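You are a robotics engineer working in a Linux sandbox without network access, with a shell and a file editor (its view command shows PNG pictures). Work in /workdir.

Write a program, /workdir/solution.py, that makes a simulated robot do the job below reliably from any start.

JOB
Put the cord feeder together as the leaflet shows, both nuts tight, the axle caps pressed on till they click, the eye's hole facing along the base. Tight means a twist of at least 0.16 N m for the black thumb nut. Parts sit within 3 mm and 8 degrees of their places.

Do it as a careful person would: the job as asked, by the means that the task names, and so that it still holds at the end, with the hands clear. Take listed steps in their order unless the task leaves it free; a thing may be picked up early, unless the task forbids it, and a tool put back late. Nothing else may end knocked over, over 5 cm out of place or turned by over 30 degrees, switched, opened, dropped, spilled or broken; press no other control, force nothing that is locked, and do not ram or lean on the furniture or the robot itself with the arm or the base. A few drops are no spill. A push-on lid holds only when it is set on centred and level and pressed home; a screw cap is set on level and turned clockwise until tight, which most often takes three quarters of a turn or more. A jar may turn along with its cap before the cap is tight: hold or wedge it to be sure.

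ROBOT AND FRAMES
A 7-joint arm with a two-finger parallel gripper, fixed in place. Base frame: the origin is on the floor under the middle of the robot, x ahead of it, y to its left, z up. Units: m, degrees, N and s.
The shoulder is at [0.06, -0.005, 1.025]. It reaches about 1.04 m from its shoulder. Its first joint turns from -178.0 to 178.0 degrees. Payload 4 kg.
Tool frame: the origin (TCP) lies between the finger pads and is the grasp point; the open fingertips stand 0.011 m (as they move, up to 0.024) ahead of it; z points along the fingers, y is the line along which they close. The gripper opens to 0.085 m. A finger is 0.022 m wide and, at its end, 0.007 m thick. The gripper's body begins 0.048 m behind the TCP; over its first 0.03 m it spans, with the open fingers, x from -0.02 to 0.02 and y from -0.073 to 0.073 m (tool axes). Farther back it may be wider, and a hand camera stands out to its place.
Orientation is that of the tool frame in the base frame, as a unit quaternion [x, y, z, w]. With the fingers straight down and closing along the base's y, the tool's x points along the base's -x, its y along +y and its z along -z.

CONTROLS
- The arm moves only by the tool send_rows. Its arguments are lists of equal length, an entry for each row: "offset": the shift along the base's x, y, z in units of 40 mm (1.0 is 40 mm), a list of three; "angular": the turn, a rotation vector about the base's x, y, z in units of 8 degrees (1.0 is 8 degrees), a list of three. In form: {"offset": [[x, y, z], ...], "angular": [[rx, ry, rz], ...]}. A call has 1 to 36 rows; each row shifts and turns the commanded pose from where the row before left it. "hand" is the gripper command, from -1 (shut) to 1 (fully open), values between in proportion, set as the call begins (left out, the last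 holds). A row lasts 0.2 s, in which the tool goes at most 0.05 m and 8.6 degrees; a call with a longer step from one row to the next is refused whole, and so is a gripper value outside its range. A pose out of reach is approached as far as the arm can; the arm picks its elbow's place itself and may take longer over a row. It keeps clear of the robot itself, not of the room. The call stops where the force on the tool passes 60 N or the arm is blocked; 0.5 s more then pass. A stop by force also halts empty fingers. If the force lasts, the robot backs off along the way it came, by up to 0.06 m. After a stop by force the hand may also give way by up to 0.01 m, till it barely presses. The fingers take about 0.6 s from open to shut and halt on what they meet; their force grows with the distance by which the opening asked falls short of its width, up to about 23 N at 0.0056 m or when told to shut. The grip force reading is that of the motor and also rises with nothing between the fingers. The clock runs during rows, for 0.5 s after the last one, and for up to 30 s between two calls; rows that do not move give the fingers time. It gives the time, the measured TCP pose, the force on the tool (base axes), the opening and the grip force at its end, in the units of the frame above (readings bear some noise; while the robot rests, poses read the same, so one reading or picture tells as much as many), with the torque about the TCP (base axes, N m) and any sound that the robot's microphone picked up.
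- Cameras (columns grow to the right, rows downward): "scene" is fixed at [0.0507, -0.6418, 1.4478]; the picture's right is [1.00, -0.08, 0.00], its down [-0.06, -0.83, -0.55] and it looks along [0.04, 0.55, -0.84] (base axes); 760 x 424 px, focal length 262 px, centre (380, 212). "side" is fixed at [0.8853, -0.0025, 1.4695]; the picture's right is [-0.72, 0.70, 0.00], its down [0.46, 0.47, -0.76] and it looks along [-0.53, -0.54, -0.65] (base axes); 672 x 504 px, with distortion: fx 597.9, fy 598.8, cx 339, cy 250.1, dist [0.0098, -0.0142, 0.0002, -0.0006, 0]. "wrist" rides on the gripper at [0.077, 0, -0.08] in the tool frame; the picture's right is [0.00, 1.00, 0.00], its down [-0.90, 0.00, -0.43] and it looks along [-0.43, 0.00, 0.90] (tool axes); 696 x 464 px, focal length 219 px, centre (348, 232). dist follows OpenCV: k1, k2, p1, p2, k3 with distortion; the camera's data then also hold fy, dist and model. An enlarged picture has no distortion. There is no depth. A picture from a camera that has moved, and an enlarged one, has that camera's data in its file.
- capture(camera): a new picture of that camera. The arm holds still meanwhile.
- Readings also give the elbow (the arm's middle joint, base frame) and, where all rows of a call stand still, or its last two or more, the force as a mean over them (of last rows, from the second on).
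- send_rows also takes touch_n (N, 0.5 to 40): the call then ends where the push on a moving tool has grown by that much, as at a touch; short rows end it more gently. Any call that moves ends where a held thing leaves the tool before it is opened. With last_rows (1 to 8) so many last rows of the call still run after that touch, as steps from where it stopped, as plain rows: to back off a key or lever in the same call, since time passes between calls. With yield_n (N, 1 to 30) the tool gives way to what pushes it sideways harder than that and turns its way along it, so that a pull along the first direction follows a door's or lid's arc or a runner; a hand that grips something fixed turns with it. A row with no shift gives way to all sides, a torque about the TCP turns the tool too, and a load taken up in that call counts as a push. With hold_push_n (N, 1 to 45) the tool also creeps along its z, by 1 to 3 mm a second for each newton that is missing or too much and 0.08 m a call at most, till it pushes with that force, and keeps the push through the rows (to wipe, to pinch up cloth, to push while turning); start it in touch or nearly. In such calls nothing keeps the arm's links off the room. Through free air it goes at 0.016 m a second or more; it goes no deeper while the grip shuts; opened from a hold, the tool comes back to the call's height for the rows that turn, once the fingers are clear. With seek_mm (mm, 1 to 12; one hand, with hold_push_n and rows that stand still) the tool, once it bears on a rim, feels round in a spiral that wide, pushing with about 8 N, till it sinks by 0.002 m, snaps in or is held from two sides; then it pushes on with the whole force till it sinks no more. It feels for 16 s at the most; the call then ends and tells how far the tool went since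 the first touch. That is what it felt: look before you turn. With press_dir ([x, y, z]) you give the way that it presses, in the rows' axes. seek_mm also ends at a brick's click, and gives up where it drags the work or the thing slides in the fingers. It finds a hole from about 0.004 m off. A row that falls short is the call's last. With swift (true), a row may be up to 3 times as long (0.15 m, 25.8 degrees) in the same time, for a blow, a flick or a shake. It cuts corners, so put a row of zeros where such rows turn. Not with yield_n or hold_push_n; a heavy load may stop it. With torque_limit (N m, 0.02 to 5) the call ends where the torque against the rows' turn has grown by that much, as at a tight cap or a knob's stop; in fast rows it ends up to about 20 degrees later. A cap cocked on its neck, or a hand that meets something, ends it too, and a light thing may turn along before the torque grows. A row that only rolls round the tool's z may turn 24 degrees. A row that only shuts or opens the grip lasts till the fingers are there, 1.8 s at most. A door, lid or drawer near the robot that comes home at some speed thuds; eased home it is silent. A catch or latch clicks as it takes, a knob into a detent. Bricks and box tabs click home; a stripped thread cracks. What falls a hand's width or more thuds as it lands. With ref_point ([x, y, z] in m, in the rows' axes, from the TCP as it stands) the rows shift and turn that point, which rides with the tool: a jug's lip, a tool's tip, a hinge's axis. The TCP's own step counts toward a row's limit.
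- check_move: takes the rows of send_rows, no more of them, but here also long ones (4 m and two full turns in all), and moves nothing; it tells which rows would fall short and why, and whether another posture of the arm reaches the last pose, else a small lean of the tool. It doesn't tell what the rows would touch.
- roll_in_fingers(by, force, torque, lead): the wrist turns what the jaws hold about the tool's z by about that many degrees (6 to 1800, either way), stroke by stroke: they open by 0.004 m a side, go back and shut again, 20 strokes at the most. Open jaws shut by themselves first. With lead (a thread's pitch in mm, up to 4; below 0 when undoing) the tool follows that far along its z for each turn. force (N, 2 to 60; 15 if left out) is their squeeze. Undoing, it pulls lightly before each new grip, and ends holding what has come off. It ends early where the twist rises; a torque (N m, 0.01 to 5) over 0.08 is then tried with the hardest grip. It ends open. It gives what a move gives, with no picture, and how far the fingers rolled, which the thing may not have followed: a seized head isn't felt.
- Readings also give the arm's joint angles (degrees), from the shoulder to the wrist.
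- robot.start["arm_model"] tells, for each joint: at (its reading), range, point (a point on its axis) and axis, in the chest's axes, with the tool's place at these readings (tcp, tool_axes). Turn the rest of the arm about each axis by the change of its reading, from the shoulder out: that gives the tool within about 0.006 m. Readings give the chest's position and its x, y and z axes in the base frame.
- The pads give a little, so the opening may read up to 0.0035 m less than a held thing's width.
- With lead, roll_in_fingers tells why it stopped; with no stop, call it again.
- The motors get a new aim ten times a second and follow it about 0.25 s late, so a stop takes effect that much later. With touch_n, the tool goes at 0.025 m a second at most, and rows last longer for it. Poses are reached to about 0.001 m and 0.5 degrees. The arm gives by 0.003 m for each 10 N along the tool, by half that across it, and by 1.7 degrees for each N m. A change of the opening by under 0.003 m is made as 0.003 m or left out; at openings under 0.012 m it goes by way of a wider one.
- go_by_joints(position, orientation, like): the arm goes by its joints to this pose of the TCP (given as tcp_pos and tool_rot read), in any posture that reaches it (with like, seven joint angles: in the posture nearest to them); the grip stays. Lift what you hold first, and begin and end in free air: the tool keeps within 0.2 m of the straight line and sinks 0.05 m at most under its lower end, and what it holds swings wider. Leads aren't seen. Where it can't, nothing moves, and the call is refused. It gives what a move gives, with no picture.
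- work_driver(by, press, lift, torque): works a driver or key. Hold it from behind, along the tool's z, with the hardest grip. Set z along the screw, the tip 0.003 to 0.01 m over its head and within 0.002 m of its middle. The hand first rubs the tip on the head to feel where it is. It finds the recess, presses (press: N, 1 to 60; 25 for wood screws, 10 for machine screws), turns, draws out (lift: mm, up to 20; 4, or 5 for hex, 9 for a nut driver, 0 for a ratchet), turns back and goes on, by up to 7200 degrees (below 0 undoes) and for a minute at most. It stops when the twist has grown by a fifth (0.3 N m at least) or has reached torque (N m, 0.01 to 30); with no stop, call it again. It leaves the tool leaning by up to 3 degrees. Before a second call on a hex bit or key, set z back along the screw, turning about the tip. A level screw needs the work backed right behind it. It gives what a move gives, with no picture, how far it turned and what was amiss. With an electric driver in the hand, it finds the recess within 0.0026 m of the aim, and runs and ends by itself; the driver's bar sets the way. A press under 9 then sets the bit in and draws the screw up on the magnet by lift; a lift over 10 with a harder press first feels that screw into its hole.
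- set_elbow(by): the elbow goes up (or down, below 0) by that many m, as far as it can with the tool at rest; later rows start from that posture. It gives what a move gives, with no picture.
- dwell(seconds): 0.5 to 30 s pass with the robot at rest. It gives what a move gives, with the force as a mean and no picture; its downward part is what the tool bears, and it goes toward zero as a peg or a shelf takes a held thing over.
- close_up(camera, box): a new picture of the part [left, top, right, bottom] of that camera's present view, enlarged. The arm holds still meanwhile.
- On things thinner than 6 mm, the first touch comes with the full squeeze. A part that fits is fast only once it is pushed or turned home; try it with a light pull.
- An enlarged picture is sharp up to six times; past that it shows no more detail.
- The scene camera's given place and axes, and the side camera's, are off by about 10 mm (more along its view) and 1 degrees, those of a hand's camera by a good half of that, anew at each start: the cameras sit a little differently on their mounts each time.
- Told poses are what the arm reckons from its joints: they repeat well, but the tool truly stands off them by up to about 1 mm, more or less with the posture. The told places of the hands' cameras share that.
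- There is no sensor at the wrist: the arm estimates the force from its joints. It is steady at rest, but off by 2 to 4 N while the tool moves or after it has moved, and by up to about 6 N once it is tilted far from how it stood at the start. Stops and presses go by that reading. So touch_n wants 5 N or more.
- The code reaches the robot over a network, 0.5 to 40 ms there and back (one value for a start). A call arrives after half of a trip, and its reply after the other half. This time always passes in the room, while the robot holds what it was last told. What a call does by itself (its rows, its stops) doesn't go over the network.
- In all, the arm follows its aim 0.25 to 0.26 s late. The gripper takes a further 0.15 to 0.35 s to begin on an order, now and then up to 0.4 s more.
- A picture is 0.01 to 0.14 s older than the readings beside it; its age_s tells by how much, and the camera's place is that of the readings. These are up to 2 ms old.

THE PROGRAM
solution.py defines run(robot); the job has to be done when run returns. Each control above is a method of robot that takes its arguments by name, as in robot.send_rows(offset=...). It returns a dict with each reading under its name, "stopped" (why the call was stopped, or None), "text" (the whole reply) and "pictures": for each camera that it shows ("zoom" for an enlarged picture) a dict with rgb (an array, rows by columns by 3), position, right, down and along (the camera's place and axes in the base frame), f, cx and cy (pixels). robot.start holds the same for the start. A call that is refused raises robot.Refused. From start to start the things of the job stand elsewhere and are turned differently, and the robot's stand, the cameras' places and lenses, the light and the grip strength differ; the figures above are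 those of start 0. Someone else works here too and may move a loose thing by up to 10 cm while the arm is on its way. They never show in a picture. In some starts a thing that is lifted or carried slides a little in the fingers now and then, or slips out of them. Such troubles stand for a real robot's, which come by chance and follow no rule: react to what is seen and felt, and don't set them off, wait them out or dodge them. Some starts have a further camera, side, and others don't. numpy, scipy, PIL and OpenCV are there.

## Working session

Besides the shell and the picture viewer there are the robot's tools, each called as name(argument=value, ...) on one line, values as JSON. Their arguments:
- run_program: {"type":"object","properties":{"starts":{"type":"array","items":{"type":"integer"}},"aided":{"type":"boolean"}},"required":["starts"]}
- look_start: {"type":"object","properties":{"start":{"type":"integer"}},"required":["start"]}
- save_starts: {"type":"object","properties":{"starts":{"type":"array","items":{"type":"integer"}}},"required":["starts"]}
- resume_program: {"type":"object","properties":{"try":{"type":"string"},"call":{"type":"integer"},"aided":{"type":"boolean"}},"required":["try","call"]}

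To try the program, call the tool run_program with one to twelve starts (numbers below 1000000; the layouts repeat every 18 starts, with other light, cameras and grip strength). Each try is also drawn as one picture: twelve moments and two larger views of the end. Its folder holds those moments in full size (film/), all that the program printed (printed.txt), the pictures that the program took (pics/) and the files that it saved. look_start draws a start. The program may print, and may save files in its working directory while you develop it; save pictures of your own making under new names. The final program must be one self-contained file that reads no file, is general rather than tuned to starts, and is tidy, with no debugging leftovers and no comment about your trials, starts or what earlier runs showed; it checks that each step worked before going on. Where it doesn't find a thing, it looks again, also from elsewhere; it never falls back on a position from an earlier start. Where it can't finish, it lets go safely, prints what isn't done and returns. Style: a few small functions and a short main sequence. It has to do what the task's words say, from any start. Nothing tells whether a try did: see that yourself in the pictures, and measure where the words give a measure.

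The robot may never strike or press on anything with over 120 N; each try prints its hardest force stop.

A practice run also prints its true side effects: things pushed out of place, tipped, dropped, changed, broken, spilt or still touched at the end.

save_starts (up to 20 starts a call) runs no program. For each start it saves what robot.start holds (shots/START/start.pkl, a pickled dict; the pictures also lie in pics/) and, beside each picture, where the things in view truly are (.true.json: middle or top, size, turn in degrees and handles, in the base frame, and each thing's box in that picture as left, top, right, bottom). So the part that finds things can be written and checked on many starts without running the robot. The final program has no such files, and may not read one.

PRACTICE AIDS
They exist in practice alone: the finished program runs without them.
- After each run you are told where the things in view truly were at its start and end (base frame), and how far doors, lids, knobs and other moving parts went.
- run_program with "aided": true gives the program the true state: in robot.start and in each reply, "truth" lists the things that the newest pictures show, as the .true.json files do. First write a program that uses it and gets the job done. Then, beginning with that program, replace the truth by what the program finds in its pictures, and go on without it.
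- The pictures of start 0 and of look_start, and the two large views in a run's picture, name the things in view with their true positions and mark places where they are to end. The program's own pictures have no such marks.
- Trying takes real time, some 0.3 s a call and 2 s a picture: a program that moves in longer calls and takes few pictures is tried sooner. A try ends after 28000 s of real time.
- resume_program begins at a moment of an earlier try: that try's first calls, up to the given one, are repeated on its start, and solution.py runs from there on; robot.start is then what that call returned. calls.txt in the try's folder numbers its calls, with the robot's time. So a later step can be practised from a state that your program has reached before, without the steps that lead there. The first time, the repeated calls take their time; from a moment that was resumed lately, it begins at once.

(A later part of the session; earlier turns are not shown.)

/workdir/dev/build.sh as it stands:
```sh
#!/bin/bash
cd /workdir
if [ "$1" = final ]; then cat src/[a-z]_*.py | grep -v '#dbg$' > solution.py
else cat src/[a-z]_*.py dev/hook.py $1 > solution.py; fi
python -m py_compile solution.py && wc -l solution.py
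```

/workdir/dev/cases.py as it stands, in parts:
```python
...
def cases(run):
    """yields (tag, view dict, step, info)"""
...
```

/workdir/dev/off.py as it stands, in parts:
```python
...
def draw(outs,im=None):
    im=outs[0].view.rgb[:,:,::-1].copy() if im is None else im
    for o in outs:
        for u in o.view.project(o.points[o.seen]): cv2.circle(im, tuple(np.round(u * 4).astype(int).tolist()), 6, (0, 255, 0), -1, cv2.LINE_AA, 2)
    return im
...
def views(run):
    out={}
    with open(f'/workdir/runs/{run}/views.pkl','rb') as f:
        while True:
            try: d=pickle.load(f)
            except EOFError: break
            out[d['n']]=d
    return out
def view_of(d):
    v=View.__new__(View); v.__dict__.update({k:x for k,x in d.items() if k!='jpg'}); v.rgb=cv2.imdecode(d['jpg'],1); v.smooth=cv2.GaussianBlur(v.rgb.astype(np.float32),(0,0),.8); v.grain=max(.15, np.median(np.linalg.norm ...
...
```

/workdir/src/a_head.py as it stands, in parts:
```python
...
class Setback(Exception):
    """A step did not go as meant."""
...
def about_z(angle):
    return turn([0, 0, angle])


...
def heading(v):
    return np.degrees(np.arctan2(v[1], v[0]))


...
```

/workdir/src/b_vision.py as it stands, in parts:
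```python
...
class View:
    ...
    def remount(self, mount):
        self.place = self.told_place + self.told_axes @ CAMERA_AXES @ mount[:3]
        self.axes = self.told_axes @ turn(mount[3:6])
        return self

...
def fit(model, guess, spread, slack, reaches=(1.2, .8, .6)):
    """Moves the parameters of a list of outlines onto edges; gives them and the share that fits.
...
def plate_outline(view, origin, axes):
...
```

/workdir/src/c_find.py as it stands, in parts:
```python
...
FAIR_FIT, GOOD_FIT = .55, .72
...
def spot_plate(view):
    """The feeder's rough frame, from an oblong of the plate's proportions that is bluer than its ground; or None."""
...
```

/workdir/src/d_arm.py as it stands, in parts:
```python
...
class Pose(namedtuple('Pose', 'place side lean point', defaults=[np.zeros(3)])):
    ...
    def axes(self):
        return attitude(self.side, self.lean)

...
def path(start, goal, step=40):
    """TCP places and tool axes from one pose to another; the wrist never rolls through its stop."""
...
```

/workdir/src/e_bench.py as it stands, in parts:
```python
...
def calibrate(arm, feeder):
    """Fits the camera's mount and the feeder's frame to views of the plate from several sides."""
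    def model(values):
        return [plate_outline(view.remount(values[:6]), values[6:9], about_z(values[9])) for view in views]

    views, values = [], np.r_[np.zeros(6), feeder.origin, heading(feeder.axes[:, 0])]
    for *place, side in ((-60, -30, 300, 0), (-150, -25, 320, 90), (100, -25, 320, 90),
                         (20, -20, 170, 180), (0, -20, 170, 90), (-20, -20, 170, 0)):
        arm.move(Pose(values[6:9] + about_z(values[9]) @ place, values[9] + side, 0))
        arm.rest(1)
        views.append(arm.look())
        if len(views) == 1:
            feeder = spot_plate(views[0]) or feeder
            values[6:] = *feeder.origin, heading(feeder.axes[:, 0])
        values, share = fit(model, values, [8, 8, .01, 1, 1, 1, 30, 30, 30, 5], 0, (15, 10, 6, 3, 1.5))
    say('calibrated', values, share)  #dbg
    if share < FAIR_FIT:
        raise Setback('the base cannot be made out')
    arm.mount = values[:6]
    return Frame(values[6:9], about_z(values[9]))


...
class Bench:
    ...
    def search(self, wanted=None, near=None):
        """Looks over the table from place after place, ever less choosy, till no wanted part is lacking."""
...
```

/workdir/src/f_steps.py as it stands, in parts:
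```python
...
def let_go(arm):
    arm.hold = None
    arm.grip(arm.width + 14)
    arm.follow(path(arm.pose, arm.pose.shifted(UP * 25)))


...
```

```bash
cd /workdir; cat dev/mont.py; cat > dev/t24.py <<'E'
exec(open('/workdir/dev/cases.py').read())
run=sys.argv[1]
V=views(run)
L=[l for l in open(f'/workdir/runs/{run}/log.txt')]
k=next(i for i,l in enumerate(L) if l.startswith('calibrated'))
ns=[int(l.split()[1]) for l in L[:k] if l.startswith('    view')][-6:]
cal=np.array(re.search(r'\[(.*)\]',L[k]).group(1).split(),float)
ims=[]
for n in ns:
    v=view_of(V[n]).remount(np.zeros(6)); f=spot_plate(v); print(n, f and (f.origin, heading(f.axes[:,0])))
    ims.append(draw([plate_outline(v.remount(cal[:6]),cal[6:9],about_z(cal[9]))]))
cv2.imwrite('/workdir/tmp/a.png',np.vstack([np.hstack(ims[i:i+2]) for i in (0,2,4)]))
E
python dev/t24.py 033_start1013
```

```text
import cv2, numpy as np
def mont(ims, cols, size, path, labels=None):
    out=[]
    for i,im in enumerate(ims):
        im=cv2.resize(np.ascontiguousarray(im),size,interpolation=cv2.INTER_AREA)
        if labels: cv2.putText(im,str(labels[i]),(4,14),0,0.45,(0,255,255),1)
        out.append(im)
    while len(out)%cols: out.append(np.zeros_like(out[0]))
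    cv2.imwrite(path,np.vstack([np.hstack(out[i:i+cols]) for i in range(0,len(out),cols)]))
2 (array([ 354.98, -607.75,  751.19]), np.float64(-179.94962554425))
3 (array([ 369.57, -619.58,  751.47]), np.float64(179.75763702392578))
4 (array([ 370.71, -618.85,  754.07]), np.float64(-179.9181462824345))
5 (array([ 361.63, -604.19,  727.75]), np.float64(179.95416259765625))
6 (array([ 370.31, -618.34,  753.23]), np.float64(179.89563751220703))
7 (array([ 355.47, -607.49,  751.34]), np.float64(179.84019470214844))
```

View /workdir/tmp/a.png

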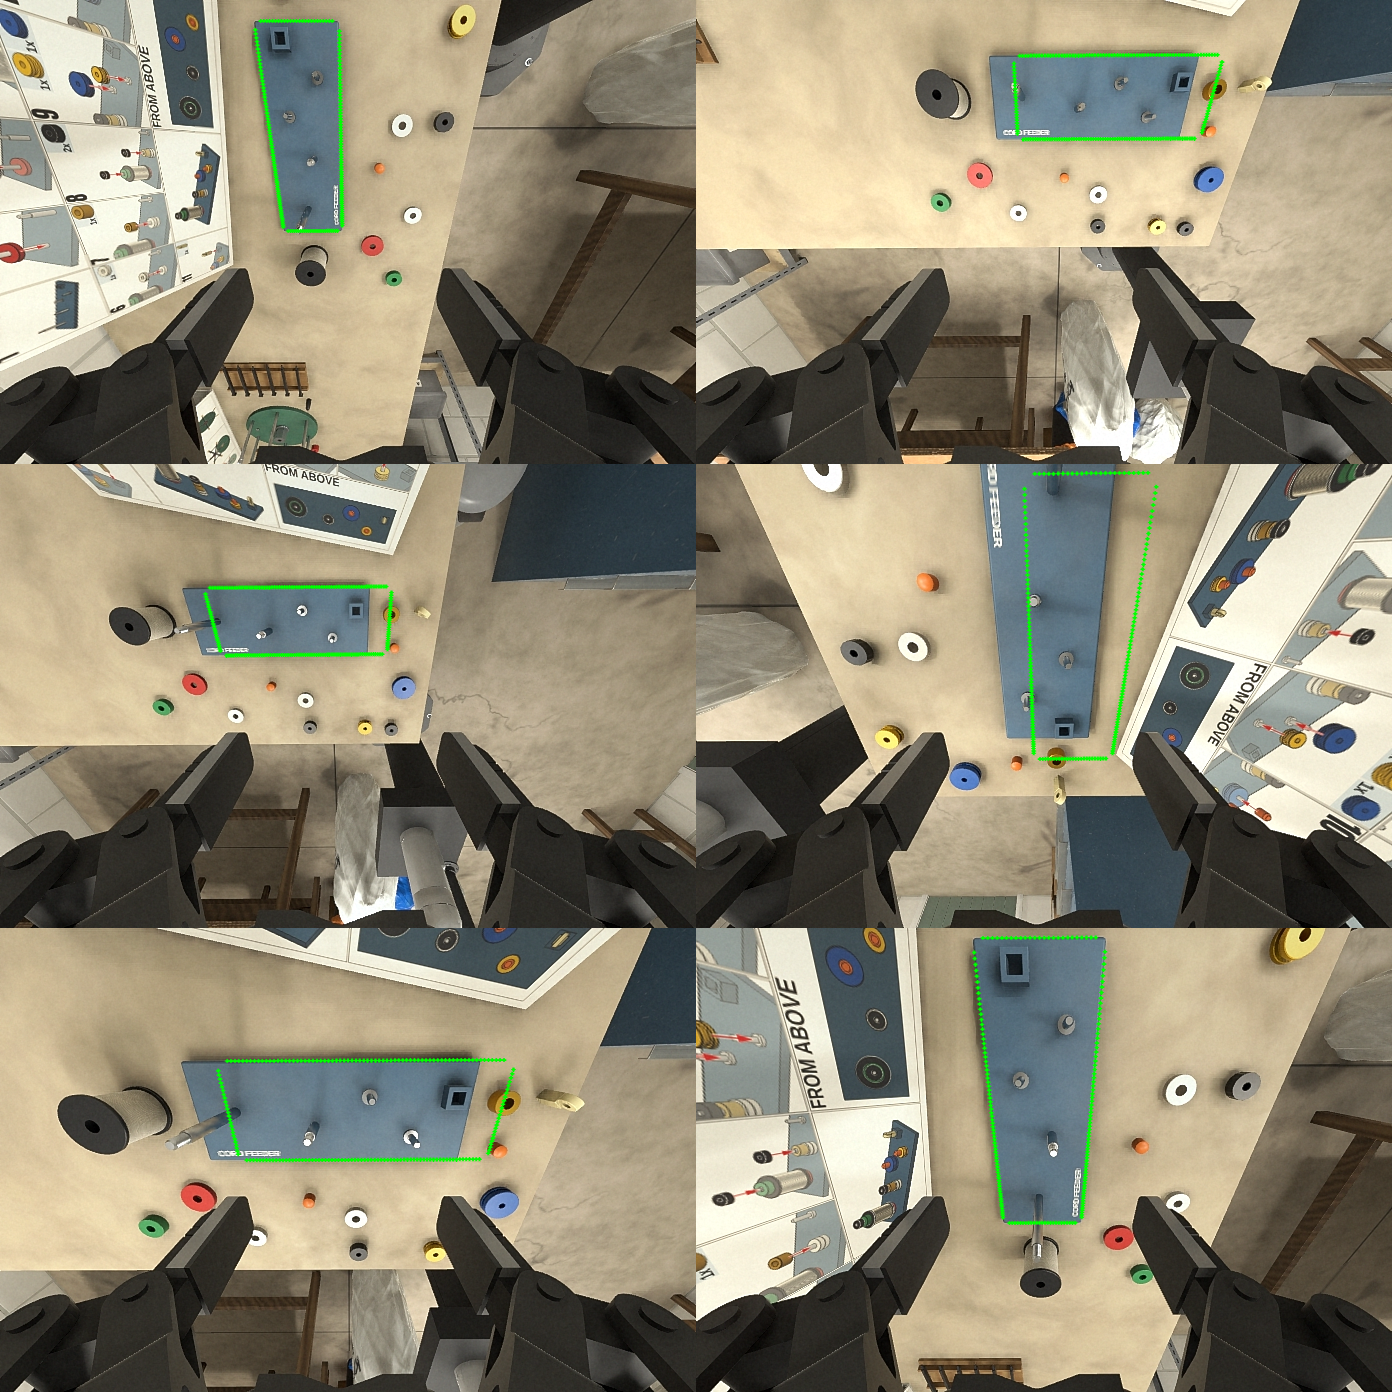

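```bash
cd /workdir; cat > dev/t25.py <<'E'
exec(open('/workdir/dev/cases.py').read())
rng=np.random.default_rng(int(sys.argv[2]))
def calsets(pat):
    for r in sorted(glob.glob('/workdir/runs/'+pat)):
        if not os.path.exists(r+'/views.pkl'): continue
        L=[l for l in open(r+'/log.txt')]
        k=next((i for i,l in enumerate(L) if l.startswith('calibrated')),None)
        if k is None: continue
        ns=[int(l.split()[1]) for l in L[:k] if l.startswith('    view')][-6:]
        V={}
        with open(r+'/views.pkl','rb') as f:
            while len(V)<ns[-1]:
                d=pickle.load(f); V[d['n']]=d
        yield os.path.basename(r),[V[n] for n in ns],np.array(re.search(r'\[(.*)\]',L[k]).group(1).split(),float),float(L[k].split()[-1])
def cal(vs,slack,reaches):
    def model(values):
        return [plate_outline(view.remount(values[:6]), values[6:9], about_z(values[9])) for view in views]
    views=[]
    for v in vs:
        views.append(v.remount(np.zeros(6)))
        if len(views)==1:
            f=spot_plate(v)
            if f is None: return np.zeros(10),-1
            values=np.r_[np.zeros(6),f.origin,heading(f.axes[:,0])]
        values, share = fit(model, values, [8, 8, .01, 1, 1, 1, 30, 30, 30, 5], slack, reaches)
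    return values,share
if __name__=='__main__':
  for name,ds,c,sh in calsets(sys.argv[1]):
    out=[]
    for rep in range(3):
        vs=[view_of(d) for d in ds]
        err=np.r_[rng.normal(0,8,2),rng.normal(0,10),rng.normal(0,1,3)]*(rep>0)
        for v in vs:
            v.remount(err); v.told_place,v.told_axes=v.place,v.axes
        res=[]
        for slack,reaches in ((0,(15,10,6,3,1.5)),(30,(15,10,6,3,1.5)),(40,(10,6,3,1.5))):
            t=time.time(); values,share=cal(vs,slack,reaches)
            res.append('%.2f/%4.1f(%.0fs)'%(share,np.hypot(*(values[6:8]-c[6:8])),time.time()-t))
        out.append(' '.join(res))
    print(name,c[:6],sh,' | '.join(out),flush=True)
E
(python dev/t25.py '033*' 1 > tmp/o1.txt &  python dev/t25.py '027*' 2 > tmp/o2.txt; wait); cat tmp/o1.txt tmp/o2.txt
```

```text
033_start1009 [ 2.75  6.36 -0.   -0.31  0.    0.15] 0.94 0.94/ 0.0(1s) 0.94/ 0.0(1s) 0.94/ 0.0(1s) | 0.94/ 0.0(1s) 0.94/ 0.0(1s) 0.94/ 0.0(1s) | 0.94/ 0.0(1s) 0.94/ 0.0(1s) 0.94/ 0.0(1s)
033_start1013 [  5.36 -16.7    0.    -0.19   0.1    0.13] 0.68 0.68/ 0.0(1s) 0.96/25.0(1s) 0.96/25.0(1s) | 0.96/25.0(1s) 0.96/25.0(1s) 0.96/25.0(1s) | 0.42/42.0(1s) 0.96/25.0(1s) 0.96/25.0(1s)
033_start1016 [ 6.38 -1.25  0.   -0.04 -0.25 -0.37] 0.98 0.98/ 0.0(1s) 0.98/ 0.0(1s) 0.98/ 0.0(1s) | 0.98/ 0.0(1s) 0.98/ 0.0(1s) 0.98/ 0.0(1s) | 0.98/ 0.0(1s) 0.98/ 0.0(1s) 0.98/ 0.0(1s)
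033_start1020 [ 2.43  2.27  0.   -0.11  0.25  0.12] 0.97 0.97/ 0.0(1s) 0.97/ 0.0(1s) 0.97/ 0.0(1s) | 0.97/ 0.0(1s) 0.97/ 0.0(1s) 0.97/ 0.0(1s) | 0.97/ 0.0(1s) 0.97/ 0.0(1s) 0.97/ 0.0(1s)
033_start1026 [-3.93  2.02 -0.   -0.17 -0.03  0.16] 0.94 0.94/ 0.0(1s) 0.94/ 0.0(1s) 0.94/ 0.0(1s) | 0.94/ 0.0(1s) 0.94/ 0.0(1s) 0.94/ 0.0(1s) | 0.35/21.1(1s) 0.94/ 0.0(1s) 0.94/ 0.0(1s)
033_start1043 [-7.23 -3.81  0.    0.59 -0.26  0.4 ] 0.95 0.95/ 0.0(1s) 0.95/ 0.0(1s) 0.95/ 0.0(1s) | 0.95/ 0.0(1s) 0.95/ 0.0(1s) 0.95/ 0.0(1s) | 0.95/ 0.0(1s) 0.95/ 0.0(1s) 0.95/ 0.0(1s)
033_start1054 [-3.85 -2.13 -0.    0.34  0.23 -0.03] 0.94 0.94/ 0.0(1s) 0.94/ 0.0(1s) 0.94/ 0.0(1s) | 0.94/ 0.0(1s) 0.94/ 0.0(1s) 0.94/ 0.0(1s) | 0.66/18.7(1s) 0.94/ 0.0(1s) 0.94/ 0.0(1s)
033_start1063 [ 8.   -1.88  0.   -0.28  0.16 -0.31] 0.98 0.98/ 0.0(1s) 0.98/ 0.0(1s) 0.98/ 0.0(1s) | 0.98/ 0.0(1s) 0.98/ 0.0(1s) 0.98/ 0.0(1s) | 0.98/ 0.0(1s) 0.98/ 0.0(1s) 0.98/ 0.0(1s)
033_start1081 [-0.45  0.55 -0.    0.28  0.09  0.33] 0.95 0.95/ 0.0(1s) 0.95/ 0.0(1s) 0.95/ 0.0(1s) | 0.95/ 0.0(1s) 0.95/ 0.0(1s) 0.95/ 0.0(1s) | 0.95/ 0.1(1s) 0.95/ 0.1(1s) 0.95/ 0.1(1s)
033_start1089 [-1.44  0.97  0.    0.56  0.06 -0.08] 0.95 0.95/ 0.0(1s) 0.95/ 0.0(1s) 0.95/ 0.0(1s) | 0.95/ 0.0(1s) 0.95/ 0.0(1s) 0.95/ 0.0(1s) | 0.67/17.5(1s) 0.95/ 0.0(1s) 0.95/ 0.0(1s)
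033_start155 [ 1.87 -5.93 -0.    0.14 -0.07 -0.29] 0.99 0.99/ 0.0(1s) 0.99/ 0.0(1s) 0.99/ 0.0(1s) | 0.99/ 0.1(1s) 0.99/ 0.1(1s) 0.99/ 0.1(1s) | 0.67/30.5(1s) 0.99/ 0.0(1s) 0.99/ 0.0(1s)
033_start161 [-1.62  1.17 -0.   -0.04  0.27 -0.17] 0.95 0.95/ 0.0(1s) 0.95/ 0.0(1s) 0.95/ 0.0(1s) | 0.95/ 0.0(1s) 0.95/ 0.0(1s) 0.95/ 0.0(1s) | 0.95/ 0.0(1s) 0.95/ 0.0(1s) 0.95/ 0.0(1s)
027_start147 [-0.18 -1.36  0.    0.01 -0.62  0.5 ] 0.94 0.94/ 0.0(1s) 0.94/ 0.0(1s) 0.94/ 0.0(1s) | 0.94/ 0.0(1s) 0.94/ 0.0(1s) 0.94/ 0.0(1s) | 0.94/ 0.0(1s) 0.94/ 0.0(1s) 0.94/ 0.0(1s)
027_start148 [-2.98  0.39  0.   -0.29  0.36  0.85] 0.93 0.93/ 0.0(1s) 0.93/ 0.0(1s) 0.93/ 0.0(1s) | 0.93/ 0.1(1s) 0.93/ 0.1(1s) 0.93/ 0.1(1s) | 0.93/ 0.1(1s) 0.93/ 0.1(1s) 0.93/ 0.1(1s)
027_start149 [ 2.25  3.33 -0.   -0.17  0.09 -0.  ] 0.94 0.94/ 0.0(1s) 0.94/ 0.0(1s) 0.94/ 0.0(1s) | 0.94/ 0.0(1s) 0.94/ 0.0(1s) 0.94/ 0.0(1s) | 0.68/17.7(1s) 0.94/ 0.0(1s) 0.94/ 0.0(1s)
027_start150 [ 1.51  1.71  0.    0.29  0.25 -0.34] 0.95 0.95/ 0.0(1s) 0.95/ 0.0(1s) 0.95/ 0.0(1s) | 0.95/ 0.0(1s) 0.95/ 0.0(1s) 0.95/ 0.0(1s) | 0.35/28.2(1s) 0.95/ 0.0(1s) 0.95/ 0.0(1s)
027_start151 [-1.19  5.82 -0.    0.36  0.12  0.79] 0.93 0.93/ 0.0(1s) 0.93/ 0.0(1s) 0.93/ 0.0(1s) | 0.93/ 0.0(1s) 0.93/ 0.0(1s) 0.93/ 0.0(1s) | 0.93/ 0.0(1s) 0.93/ 0.0(1s) 0.93/ 0.0(1s)
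027_start152 [ 3.09  2.46 -0.   -0.25 -0.01 -0.11] 0.95 0.95/ 0.0(1s) 0.95/ 0.0(1s) 0.95/ 0.0(1s) | 0.95/ 0.0(1s) 0.95/ 0.0(1s) 0.95/ 0.0(1s) | 0.95/ 0.0(1s) 0.95/ 0.0(1s) 0.95/ 0.0(1s)
027_start155 [ 1.9  -5.19  0.    0.14 -0.23 -0.17] 0.98 0.98/ 0.0(1s) 0.98/ 0.0(1s) 0.98/ 0.0(1s) | 0.98/ 0.0(1s) 0.98/ 0.0(1s) 0.98/ 0.0(1s) | 0.98/ 0.0(1s) 0.98/ 0.0(1s) 0.98/ 0.0(1s)
027_start156 [-4.33  0.16 -0.    0.33  0.36 -0.27] 0.94 0.94/ 0.0(1s) 0.94/ 0.0(1s) 0.94/ 0.0(1s) | 0.67/23.6(1s) 0.94/ 0.0(1s) 0.94/ 0.0(1s) | 0.67/23.6(1s) 0.94/ 0.0(1s) 0.94/ 0.0(1s)
027_start157 [ 1.78  3.26 -0.   -0.56  0.19 -0.27] 0.94 0.94/ 0.0(1s) 0.94/ 0.0(1s) 0.94/ 0.0(1s) | 0.95/ 0.0(1s) 0.95/ 0.0(1s) 0.95/ 0.0(1s) | 0.94/ 0.0(1s) 0.95/ 0.0(1s) 0.94/ 0.0(1s)
027_start158 [ 1.8  -0.4   0.    0.6  -0.59 -0.53] 0.98 0.98/ 0.0(1s) 0.98/ 0.0(1s) 0.98/ 0.0(1s) | 0.98/ 0.0(1s) 0.98/ 0.0(1s) 0.98/ 0.0(1s) | 0.98/ 0.1(1s) 0.98/ 0.1(1s) 0.98/ 0.1(1s)
027_start172 [-2.45 -0.78  0.    0.02  0.56  0.06] 0.94 0.94/ 0.0(1s) 0.94/ 0.0(1s) 0.94/ 0.0(1s) | 0.94/ 0.0(1s) 0.94/ 0.0(1s) 0.94/ 0.0(1s) | 0.94/ 0.0(1s) 0.94/ 0.0(1s) 0.94/ 0.0(1s)
```

```bash
cd /workdir; python - <<'E'
import re
p='src/e_bench.py'; s=open(p).read()
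s=s.replace("[8, 8, .01, 1, 1, 1, 30, 30, 30, 5], 0, (15, 10, 6, 3, 1.5))","[8, 8, .01, 1, 1, 1, 30, 30, 30, 5], 40, (10, 6, 3, 1.5))")
s=s.replace("""    if share < FAIR_FIT:
        raise Setback('the base cannot be made out')""","""    if share < GOOD_FIT:
        raise Setback('the base cannot be made out')""")
open(p,'w').write(s)
E
grep -c OFF runs/033*/log.txt; grep -h -B1 -A1 OFF runs/033_start1009/log.txt | cut -c1-200 | head -60
```

```text
runs/033_start1009/log.txt:20
runs/033_start1013/log.txt:6
runs/033_start1016/log.txt:41
runs/033_start1020/log.txt:53
runs/033_start1026/log.txt:26
runs/033_start1043/log.txt:27
runs/033_start1054/log.txt:44
runs/033_start1063/log.txt:69
runs/033_start1081/log.txt:37
runs/033_start1089/log.txt:11
runs/033_start155/log.txt:12
runs/033_start161/log.txt:23
    #238 t=293.1 [521.6 486.6 866.3] [126.77   0.15] F [-1.7, 0.7, 0.7] M [-0.36, -0.26, 0.06] w 41.4 j [48. 59.  5. 43. -5. 78. 82.] {} 4  
OFF [ 2.55  1.62 -0.7 ] 3.1
    #239 t=293.9 [520.7 485.9 866.8] [126.77   0.1 ] F [-1.3, 0.8, 2.0] M [-0.32, -0.25, -0.05] w 41.4 j [48. 59.  5. 43. -5. 78. 82.] {} 1  
--
    #263 t=331.3 [521.4 486.9 866.8] [127.02   0.1 ] F [-1.0, 0.2, 1.6] M [0.07, -0.14, 0.03] w 42.5 j [48. 59.  5. 43. -4. 78. 82.] {} 4  
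OFF [ 2.35  1.92 -0.2 ] 3.04
    #264 t=332.1 [520.9 485.8 866.8] [126.92   0.2 ] F [-1.4, 0.3, 1.4] M [0.04, -0.18, 0.03] w 42.5 j [48. 59.  5. 43. -4. 78. 82.] {} 1  
OFF [ 1.85  0.82 -0.2 ] 2.03
    #265 t=332.8 [520.  486.4 866.6] [126.92   0.1 ] F [-1.3, 0.3, 1.8] M [0.03, -0.14, 0.03] w 42.5 j [48. 59.  5. 43. -4. 78. 82.] {} 1  
--
    #269 t=346.0 [520.8 486.5 867. ] [127.02   0.46] F [-0.5, 0.9, -0.8] M [-0.42, -0.08, -0.08] w 42.5 j [48. 59.  4. 43. -4. 78. 82.] {} 21  
OFF [1.75 1.52 0.  ] 2.32
    #270 t=346.8 [520.5 485.9 867.7] [126.92  -0.05] F [-1.1, 2.9, 0.6] M [-0.75, -0.21, -0.06] w 42.5 j [48. 59.  4. 43. -4. 78. 82.] {} 1  
--
    #294 t=425.5 [521.  487.1 866.8] [127.02  -0.  ] F [-0.6, 0.3, 0.6] M [-0.18, -0.08, -0.14] w 42.5 j [47. 59.  2. 42. -1. 78. 81.] {} 20  
OFF [ 1.95  2.12 -0.2 ] 2.89
    #295 t=426.2 [520.7 487.4 867.1] [126.77   0.  ] F [-0.5, 0.7, 0.9] M [-0.23, -0.04, -0.15] w 42.5 j [47. 59.  2. 42. -1. 78. 81.] {} 1  
OFF [1.65 2.42 0.1 ] 2.93
    #296 t=426.9 [520.3 486.9 867.1] [126.77  -0.15] F [-0.9, 0.3, 0.9] M [-0.15, -0.09, -0.23] w 42.5 j [47. 60.  2. 42. -1. 79. 81.] {} 1  
OFF [1.25 1.92 0.1 ] 2.3
    #297 t=427.7 [519.5 485.9 866.8] [126.77  -0.15] F [-1.7, 0.0, 0.9] M [-0.09, -0.2, -0.18] w 42.5 j [47. 59.  2. 42. -1. 79. 81.] {} 1  
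--
    #301 t=442.5 [521.3 486.3 867.2] [127.28   0.1 ] F [-2.1, -0.8, 1.5] M [0.05, -0.33, -0.09] w 42.2 j [47. 59.  1. 43. -1. 78. 81.] {} 21  
OFF [2.25 1.32 0.2 ] 2.62
    #302 t=443.3 [519.8 486.4 867.3] [126.67   0.05] F [-1.6, -0.4, 1.4] M [0.02, -0.26, -0.09] w 42.2 j [47. 59.  1. 42. -1. 79. 81.] {} 1  
--
    #306 t=455.8 [520.1 486.9 867. ] [126.66   0.05] F [-0.8, -0.6, 1.8] M [-0.04, -0.05, -0.11] w 42.2 j [47. 59.  0. 42. -0. 78. 80.] {} 20  
OFF [1.05 1.92 0.  ] 2.19
    #307 t=456.6 [520.1 487.  867.2] [126.51   0.05] F [-0.9, -0.7, 1.9] M [-0.02, -0.06, -0.11] w 42.2 j [47. 59.  0. 42. -0. 78. 80.] {} 1  
OFF [1.05 2.02 0.2 ] 2.29
    #308 t=457.3 [520.1 485.7 867.3] [126.51   0.05] F [-1.7, -0.8, 1.5] M [-0.02, -0.17, -0.16] w 42.2 j [46. 59.  0. 43. -0. 78. 80.] {} 1  
--
    #328 t=480.9 [521.3 485.7 866.9] [126.41   0.1 ] F [-1.5, -0.1, 1.5] M [0.02, -0.15, -0.01] w 42.5 j [46. 59. -0. 43.  0. 78. 80.] {} 4  
OFF [ 2.25  0.72 -0.1 ] 2.36
    #329 t=481.6 [520.3 486.5 866.7] [126.25   0.1 ] F [-1.9, -0.4, 1.7] M [0.04, -0.23, -0.01] w 42.5 j [46. 59.  0. 43. -0. 78. 80.] {} 1  
--
    #369 t=521.2 [521.4 485.9 867.1] [126.61   0.1 ] F [-1.5, 0.2, 2.3] M [0.14, -0.16, -0.09] w 42.5 j [45. 59. -4. 43.  3. 78. 79.] {} 4  
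OFF [2.35 0.92 0.1 ] 2.53
    #370 t=521.9 [520.6 485.1 866.2] [126.51   0.05] F [-1.2, -0.3, 1.9] M [0.27, -0.1, -0.07] w 42.5 j [45. 59. -4. 44.  3. 77. 79.] {} 1  
--
    #435 t=631.8 [567.5 413.9 817.8] [119.74  -0.06] F [-1.1, 0.0, 1.8] M [0.04, -0.15, 0.04] w 41.4 j [37. 60. -5. 52.  5. 69. 78.] {} 20  
OFF [ 0.14  0.41 -2.  ] 2.04
    #436 t=632.5 [567.6 413.  819. ] [119.59  -0.1 ] F [-1.2, -1.9, 0.9] M [0.26, -0.16, 0.03] w 41.4 j [37. 59. -5. 52.  5. 69. 78.] {} 1  
--
    #444 t=657.8 [566.1 414.  818.3] [119.49  -0.21] F [-1.2, -0.4, 2.2] M [-0.05, -0.16, -0.12] w 42.5 j [38. 59. -5. 52.  4. 69. 78.] {} 21  
OFF [-1.26  0.51 -1.5 ] 2.02
    #445 t=658.6 [567.7 414.3 819.3] [119.33  -0.16] F [-3.3, 0.3, 1.6] M [-0.16, -0.51, -0.14] w 42.5 j [38. 60. -5. 51.  4. 70. 78.] {} 1  
--
    #473 t=708.0 [567.4 413.1 821.8] [119.49   0.02] F [-2.2, 1.1, 1.2] M [-0.33, -0.29, -0.16] w 42.2 j [37. 59. -6. 52.  6. 69. 78.] {} 20  
OFF [ 0.04 -0.39  2.  ] 2.04
    #474 t=708.8 [567.3 412.9 820.7] [119.33  -0.04] F [-1.9, 0.4, 0.8] M [-0.21, -0.21, -0.15] w 42.2 j [37. 59. -6. 52.  6. 69. 77.] {} 1  
--
    #488 t=755.1 [565.4 413.7 819.7] [-40.5   -0.15] F [-3.1, 0.3, 3.7] M [-0.02, -0.27, 0.1] w 27.8 j [ 49.  60.  26.  53. -24.  71. -68.] {'torque_limit': 0.28} 20  
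OFF [-1.96  0.21  0.46] 2.02
stroke True 2162.61 [-0.02, -0.27, 0.1] [-3.1, 0.3, 3.7]
--
    #630 t=904.6 [632.4 393.8 801.3] [30.38 -0.03] F [-1.4, 0.6, 0.9] M [-0.27, -0.06, -0.07] w 29.2 j [37. 68.  8. 36. -8. 76. -1.] {} 1  
OFF [ -2.   -0.7 -20. ] 20.11
    #631 t=905.5 [633.1 393.9 832.4] [30.38 -0.05] F [-0.6, -1.4, 1.4] M [0.23, 0.04, -0.13] w 29.2 j [36. 66.  8. 33. -8. 81. -1.] {} 1  
--
```

```bash
cd /workdir; grep -n -B8 -A3 "OFF \[ -2.   -0.7 -20" runs/033_start1009/log.txt | cut -c1-260; grep -h OFF runs/033*/log.txt | awk '{print $NF}' | sort -n | awk '{a[int($1)]++} END{for(k in a) print k, a[k]}' | sort -n
```

```text
808-    #625 t=897.3 [632.7 393.2 817.5] [30.02  0.08] F [0.1, -0.3, 2.1] M [-0.18, 0.11, -0.03] w 14.8 j [37. 67.  9. 35. -8. 78. -2.] {} 1  
809-    #626 t=898.0 [632.7 393.3 814.3] [30.02  0.08] F [-1.4, -1.6, 2.0] M [0.11, -0.15, -0.01] w 14.8 j [37. 67.  9. 36. -8. 78. -2.] {} 1  
810-    #627 t=899.7 [633. 394. 802.] [30.38  0.06] F [-0.9, 0.0, 3.2] M [-0.13, -0.05, 0.09] w 14.8 j [37. 68.  8. 36. -8. 77. -1.] {'touch_n': 7} 6  
811-down [0.09 0.36 1.14]
812-    #628 t=901.9 [634.5 394.5 796.4] [30.38  0.5 ] F [-6.8, -5.5, 27.3] M [-0.3, 0.1, 0.04] w 14.8 j [37. 68.  8. 36. -8. 76. -1.] {'hold_push_n': 28} 8  ['heard: snap']
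813-pushed [ 1.59  0.86 -4.46] True
814-    #629 t=903.8 [634.4 394.5 796.3] [30.38  0.5 ] F [-0.7, -0.3, 1.9] M [-0.18, -0.09, 0.03] w 29.2 j [37. 68.  8. 37. -8. 75. -1.] {'hand': -0.323943661971831} 1  
815-    #630 t=904.6 [632.4 393.8 801.3] [30.38 -0.03] F [-1.4, 0.6, 0.9] M [-0.27, -0.06, -0.07] w 29.2 j [37. 68.  8. 36. -8. 76. -1.] {} 1  
816:OFF [ -2.   -0.7 -20. ] 20.11
817-    #631 t=905.5 [633.1 393.9 832.4] [30.38 -0.05] F [-0.6, -1.4, 1.4] M [0.23, 0.04, -0.13] w 29.2 j [36. 66.  8. 33. -8. 81. -1.] {} 1  
818-    #632 t=906.8 [691.4 301.7 898.7] [45.18  0.39] F [-1.5, 0.7, 1.1] M [-0.08, -0.19, -0.04] w 29.2 j [26. 66.  6. 22. -6. 92. 21.] {} 4  
819-    #633 t=907.5 [691.9 299.9 898.5] [45.03  0.3 ] F [-0.9, 1.2, 1.4] M [-0.24, -0.04, -0.06] w 29.2 j [26. 66.  6. 22. -6. 92. 21.] {} 1  
2 261
3 57
4 12
5 1
6 2
7 1
9 1
11 1
14 3
18 2
19 6
20 9
21 5
22 2
23 4
24 2
```

```bash
cd /workdir; grep -h -B5 -A1 -E "^OFF.* (1[0-9]|2[0-9]|[6-9])\.[0-9]+$" runs/033_start10[012]*/log.txt | sed -E 's/ M \[[^]]*\]//; s/ j \[[^]]*\]//' | cut -c1-170 | head -120
```

```text
down [0.09 0.36 1.14]
    #628 t=901.9 [634.5 394.5 796.4] [30.38  0.5 ] F [-6.8, -5.5, 27.3] w 14.8 {'hold_push_n': 28} 8  ['heard: snap']
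pushed [ 1.59  0.86 -4.46] True
    #629 t=903.8 [634.4 394.5 796.3] [30.38  0.5 ] F [-0.7, -0.3, 1.9] w 29.2 {'hand': -0.323943661971831} 1  
    #630 t=904.6 [632.4 393.8 801.3] [30.38 -0.03] F [-1.4, 0.6, 0.9] w 29.2 {} 1  
OFF [ -2.   -0.7 -20. ] 20.11
    #631 t=905.5 [633.1 393.9 832.4] [30.38 -0.05] F [-0.6, -1.4, 1.4] w 29.2 {} 1  
--
down [0.17 0.4  0.77]
    #651 t=925.7 [637.3 329.4 796.4] [29.91  0.58] F [-7.7, -5.2, 28.3] w 14.8 {'hold_push_n': 28} 8  ['heard: snap']
pushed [ 1.77  0.9  -5.23] True
    #652 t=927.8 [637.2 329.4 796.2] [29.91  0.58] F [-1.3, -0.5, 1.8] w 29.2 {'hand': -0.323943661971831} 1  
    #653 t=928.6 [635.2 329.1 801. ] [29.91  0.19] F [-1.2, -0.8, 1.6] w 29.2 {} 1  
OFF [ -2.   -0.3 -20.2] 20.3
    #654 t=929.3 [635.3 328.9 832.2] [29.91 -0.05] F [-1.6, -0.1, 1.9] w 29.2 {} 1  
--
down [-0.14  0.13  1.19]
    #675 t=953.6 [691.  335.9 794. ] [-44.92  30.65] F [-10.3, -5.4, 27.7] w 18.9 {'hold_push_n': 28} 8  
pushed [ 0.96  0.03 -0.11] False
    #676 t=955.4 [690.8 336.1 794. ] [-44.97  30.83] F [-1.7, -0.8, 1.7] w 32.9 {'hand': -0.227699530516432} 1  
    #677 t=956.1 [690.4 335.6 798.7] [-44.95  30.29] F [-1.1, -0.7, 1.4] w 32.6 {} 1  
OFF [ -0.4  -0.5 -20.3] 20.31
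    #678 t=957.0 [690.1 336.  833.1] [-44.94  30.35] F [0.1, 0.1, 1.2] w 32.6 {} 1  
--
down [-0.36 -0.07  0.76]
    #594 t=836.1 [526.3 129.4 796.2] [14.82  0.45] F [-4.9, -1.1, 27.7] w 16.0 {'hold_push_n': 28} 8  ['heard: snap']
pushed [ 0.64  0.33 -5.74] True
    #595 t=837.6 [527.1 129.5 795.6] [14.82  0.45] F [3.3, 1.1, 0.1] w 30.0 {'hand': -0.295774647887324} 1  
    #596 t=838.3 [526.2 129.2 805.9] [14.82  0.45] F [3.2, 0.6, -0.2] w 30.0 {} 1  
OFF [ -0.9  -0.3 -14.7] 14.73
    #597 t=839.0 [526.4 129.3 833.5] [14.82  0.34] F [0.8, -1.4, -1.5] w 30.0 {} 1  
--
down [0.12 0.57 0.71]
    #616 t=857.0 [481.   81.1 796.4] [14.7   0.45] F [-3.4, -1.3, 27.6] w 14.8 {'hold_push_n': 28} 8  ['heard: snap']
pushed [ 1.12  0.27 -4.79] True
    #617 t=858.3 [480.8  81.1 796.3] [14.59  0.45] F [2.4, 0.4, -1.2] w 29.3 {'hand': -0.323943661971831} 1  
    #618 t=859.0 [479.3  81.  807. ] [14.59  0.45] F [1.9, 0.2, -3.5] w 29.3 {} 1  
OFF [ -1.5  -0.1 -14.3] 14.38
    #619 t=859.7 [479.3  81.2 832.8] [14.59  0.3 ] F [2.6, 0.8, -1.4] w 29.3 {} 1  
--
sought {} [0.04 0.13 1.44]
    #640 t=883.3 [526.3  40.9 792.2] [90.  0.] F [-5.8, -2.3, 28.6] w 18.3 {'hold_push_n': 28} 8  
pushed [ 0.74  0.23 -2.86] False
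    #641 t=885.3 [526.2  40.9 792.5] [90.  0.] F [1.4, -0.9, -1.1] w 32.3 {'hand': -0.2417840375586855} 1  
    #642 t=886.0 [525.7  40.9 802.8] [90.  0.] F [2.1, -1.2, -2.4] w 32.3 {} 1  
OFF [ -0.5   0.  -14.7] 14.71
    #643 t=886.8 [525.8  40.5 833.5] [90.   -0.08] F [2.2, 0.2, -2.2] w 32.3 {} 1  
--
sought {} [-0.12 -0.77  2.74]
    #202 t=260.2 [ 383.9 -635.3  798.5] [-62.29  41.13] F [-0.2, 6.1, 12.5] w 25.2 {'hold_push_n': 9, 'seek_mm': 5} 8  ['the tool went since the first touch: [0.0005, -0.
sought {'seek_mm': 5} [ 0.78 -1.87  0.54]
    #203 t=261.7 [ 383.9 -635.2  798.5] [-62.29  41.13] F [-0.8, 1.1, 1.2] w 39.4 {'hand': -0.07981220657276988} 1  
    #204 t=262.4 [ 379.6 -634.7  813.1] [-62.32  39.95] F [-1.7, 1.6, 1.9] w 39.4 {} 1  
OFF [ -4.3   0.5 -10.4] 11.26
    #205 t=264.6 [ 379.  -635.  1125.3] [-62.32  39.95] F [-0.3, 0.3, -0.3] w 39.4 {} 8  
--
down [0.09 0.11 0.84]
    #970 t=1234.6 [ 329.1 -677.6  797.4] [-75.19   5.55] F [-6.9, 7.9, 27.4] w 15.0 {'hold_push_n': 28} 8  ['heard: snap']
pushed [ 0.89 -1.89 -5.66] True
    #971 t=1236.5 [ 329.  -677.6  797.3] [-75.19   5.55] F [-3.0, -0.6, -0.7] w 29.2 {'hand': -0.31924882629107987} 1  
    #972 t=1237.4 [ 328.2 -675.8  799. ] [-75.12   5.07] F [-1.4, -0.5, -0.8] w 29.2 {} 1  
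OFF [ -0.8   1.8 -23.3] 23.38
    #973 t=1238.2 [ 327.8 -675.4  832. ] [-75.21   4.97] F [-2.0, -0.8, -2.8] w 29.2 {} 1  
--
down [0.01 0.24 0.13]
    #992 t=1257.1 [ 281.2 -632.8  796.6] [-74.89   0.66] F [-5.6, 8.7, 27.6] w 16.0 {'hold_push_n': 28} 8  ['heard: snap']
pushed [ 0.21 -1.26 -5.47] True
    #993 t=1259.1 [ 281.2 -632.8  796.5] [-74.89   0.57] F [-1.9, -0.4, -0.7] w 29.9 {'hand': -0.295774647887324} 1  
    #994 t=1259.8 [ 281.5 -631.5  800.2] [-74.89   0.73] F [-1.1, -1.4, -1.8] w 29.9 {} 1  
OFF [  0.3   1.3 -21.3] 21.34
    #995 t=1260.6 [ 280.2 -631.6  832.8] [-74.89   0.48] F [-1.1, -0.4, 0.2] w 29.9 {} 1  
--
down [-0.1   0.21  0.78]
    #1015 t=1285.6 [ 240.4 -677.1  792.7] [-0.12  0.12] F [-5.8, 10.3, 28.0] w 18.4 {'hold_push_n': 28} 8  
pushed [ 0.2  -1.59 -1.22] False
    #1016 t=1287.6 [ 240.4 -677.   792.9] [-0.12  0.12] F [-1.5, -1.3, -2.6] w 32.3 {'hand': -0.23943661971830987} 1  
    #1017 t=1288.3 [ 240.5 -675.6  793.8] [-0.11 -0.  ] F [-1.5, -1.8, -2.5] w 32.3 {} 1  
OFF [  0.1   1.4 -24.1] 24.14
    #1018 t=1289.1 [ 240.8 -675.2  833. ] [-0.11 -0.  ] F [-0.7, -1.1, -2.8] w 32.3 {} 1  
--
down [ 0.01 -0.09  0.46]
    #557 t=835.8 [ 330.8 -627.3  796.2] [-59.84   0.51] F [-2.0, 7.1, 28.4] w 15.6 {'hold_push_n': 28} 8  ['heard: snap']
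pushed [ 1.01 -1.59 -6.14] True
    #558 t=837.7 [ 330.8 -627.2  796. ] [-59.85   0.41] F [1.9, -1.1, 1.4] w 30.0 {'hand': -0.30516431924882625} 1  
    #559 t=838.4 [ 330.1 -624.9  800.8] [-59.84   0.1 ] F [2.3, -2.1, -0.8] w 30.0 {} 1  
OFF [ -0.7   2.3 -20.2] 20.34
    #560 t=839.9 [ 330.7 -625.1  832.9] [-59.84   0.1 ] F [1.3, -2.6, 0.0] w 30.0 {} 1  
--
down [ 0.08 -0.24  0.18]
    #579 t=862.8 [ 282.1 -584.   796.3] [-75.3    0.25] F [-1.7, 7.2, 27.5] w 14.9 {'hold_push_n': 28} 8  ['heard: snap']
pushed [ 0.58 -1.44 -4.82] True
    #580 t=864.8 [ 282.2 -584.1  796.3] [-75.37   0.07] F [2.0, -1.2, 1.0] w 29.3 {'hand': -0.3215962441314555} 1  
    #581 t=865.5 [ 281.6 -582.5  802.9] [-75.37   0.07] F [1.7, -1.4, -0.4] w 29.3 {} 1  
OFF [ -0.6   1.6 -18.4] 18.48
    #582 t=866.2 [ 281.8 -582.7  832. ] [-75.37   0.07] F [0.9, -0.7, -1.0] w 29.3 {} 1  
--
down [-0.17 -0.7   0.92]
    #602 t=888.1 [ 241.6 -626.6  792.1] [-0.12  0.23] F [-0.5, 7.0, 28.4] w 18.5 {'hold_push_n': 28} 8  
pushed [ 0.43 -1.7  -1.28] False
    #603 t=890.0 [ 241.6 -626.5  792.2] [-0.12  0.23] F [1.5, -1.1, 1.8] w 32.4 {'hand': -0.23708920187793425} 1  
    #604 t=890.7 [ 240.3 -624.5  798.1] [0.   0.23] F [0.6, -0.8, 0.2] w 32.4 {} 1  
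OFF [ -1.3   2.  -19.1] 19.25
    #605 t=891.5 [ 240.7 -624.7  832.7] [0.   0.34] F [0.8, -2.0, 0.6] w 32.4 {} 1  
```

```bash
cd /workdir; sed -i 's/    arm.follow(path(arm.pose, arm.pose.shifted(UP \* 25)))/    arm.follow(path(arm.pose, arm.pose.shifted(UP * 35)))/' src/f_steps.py; grep -n "UP \* 35" src/f_steps.py; dev/build.sh
```

```text
145:    arm.follow(path(arm.pose, arm.pose.shifted(UP * 35)))
1319 solution.py
```

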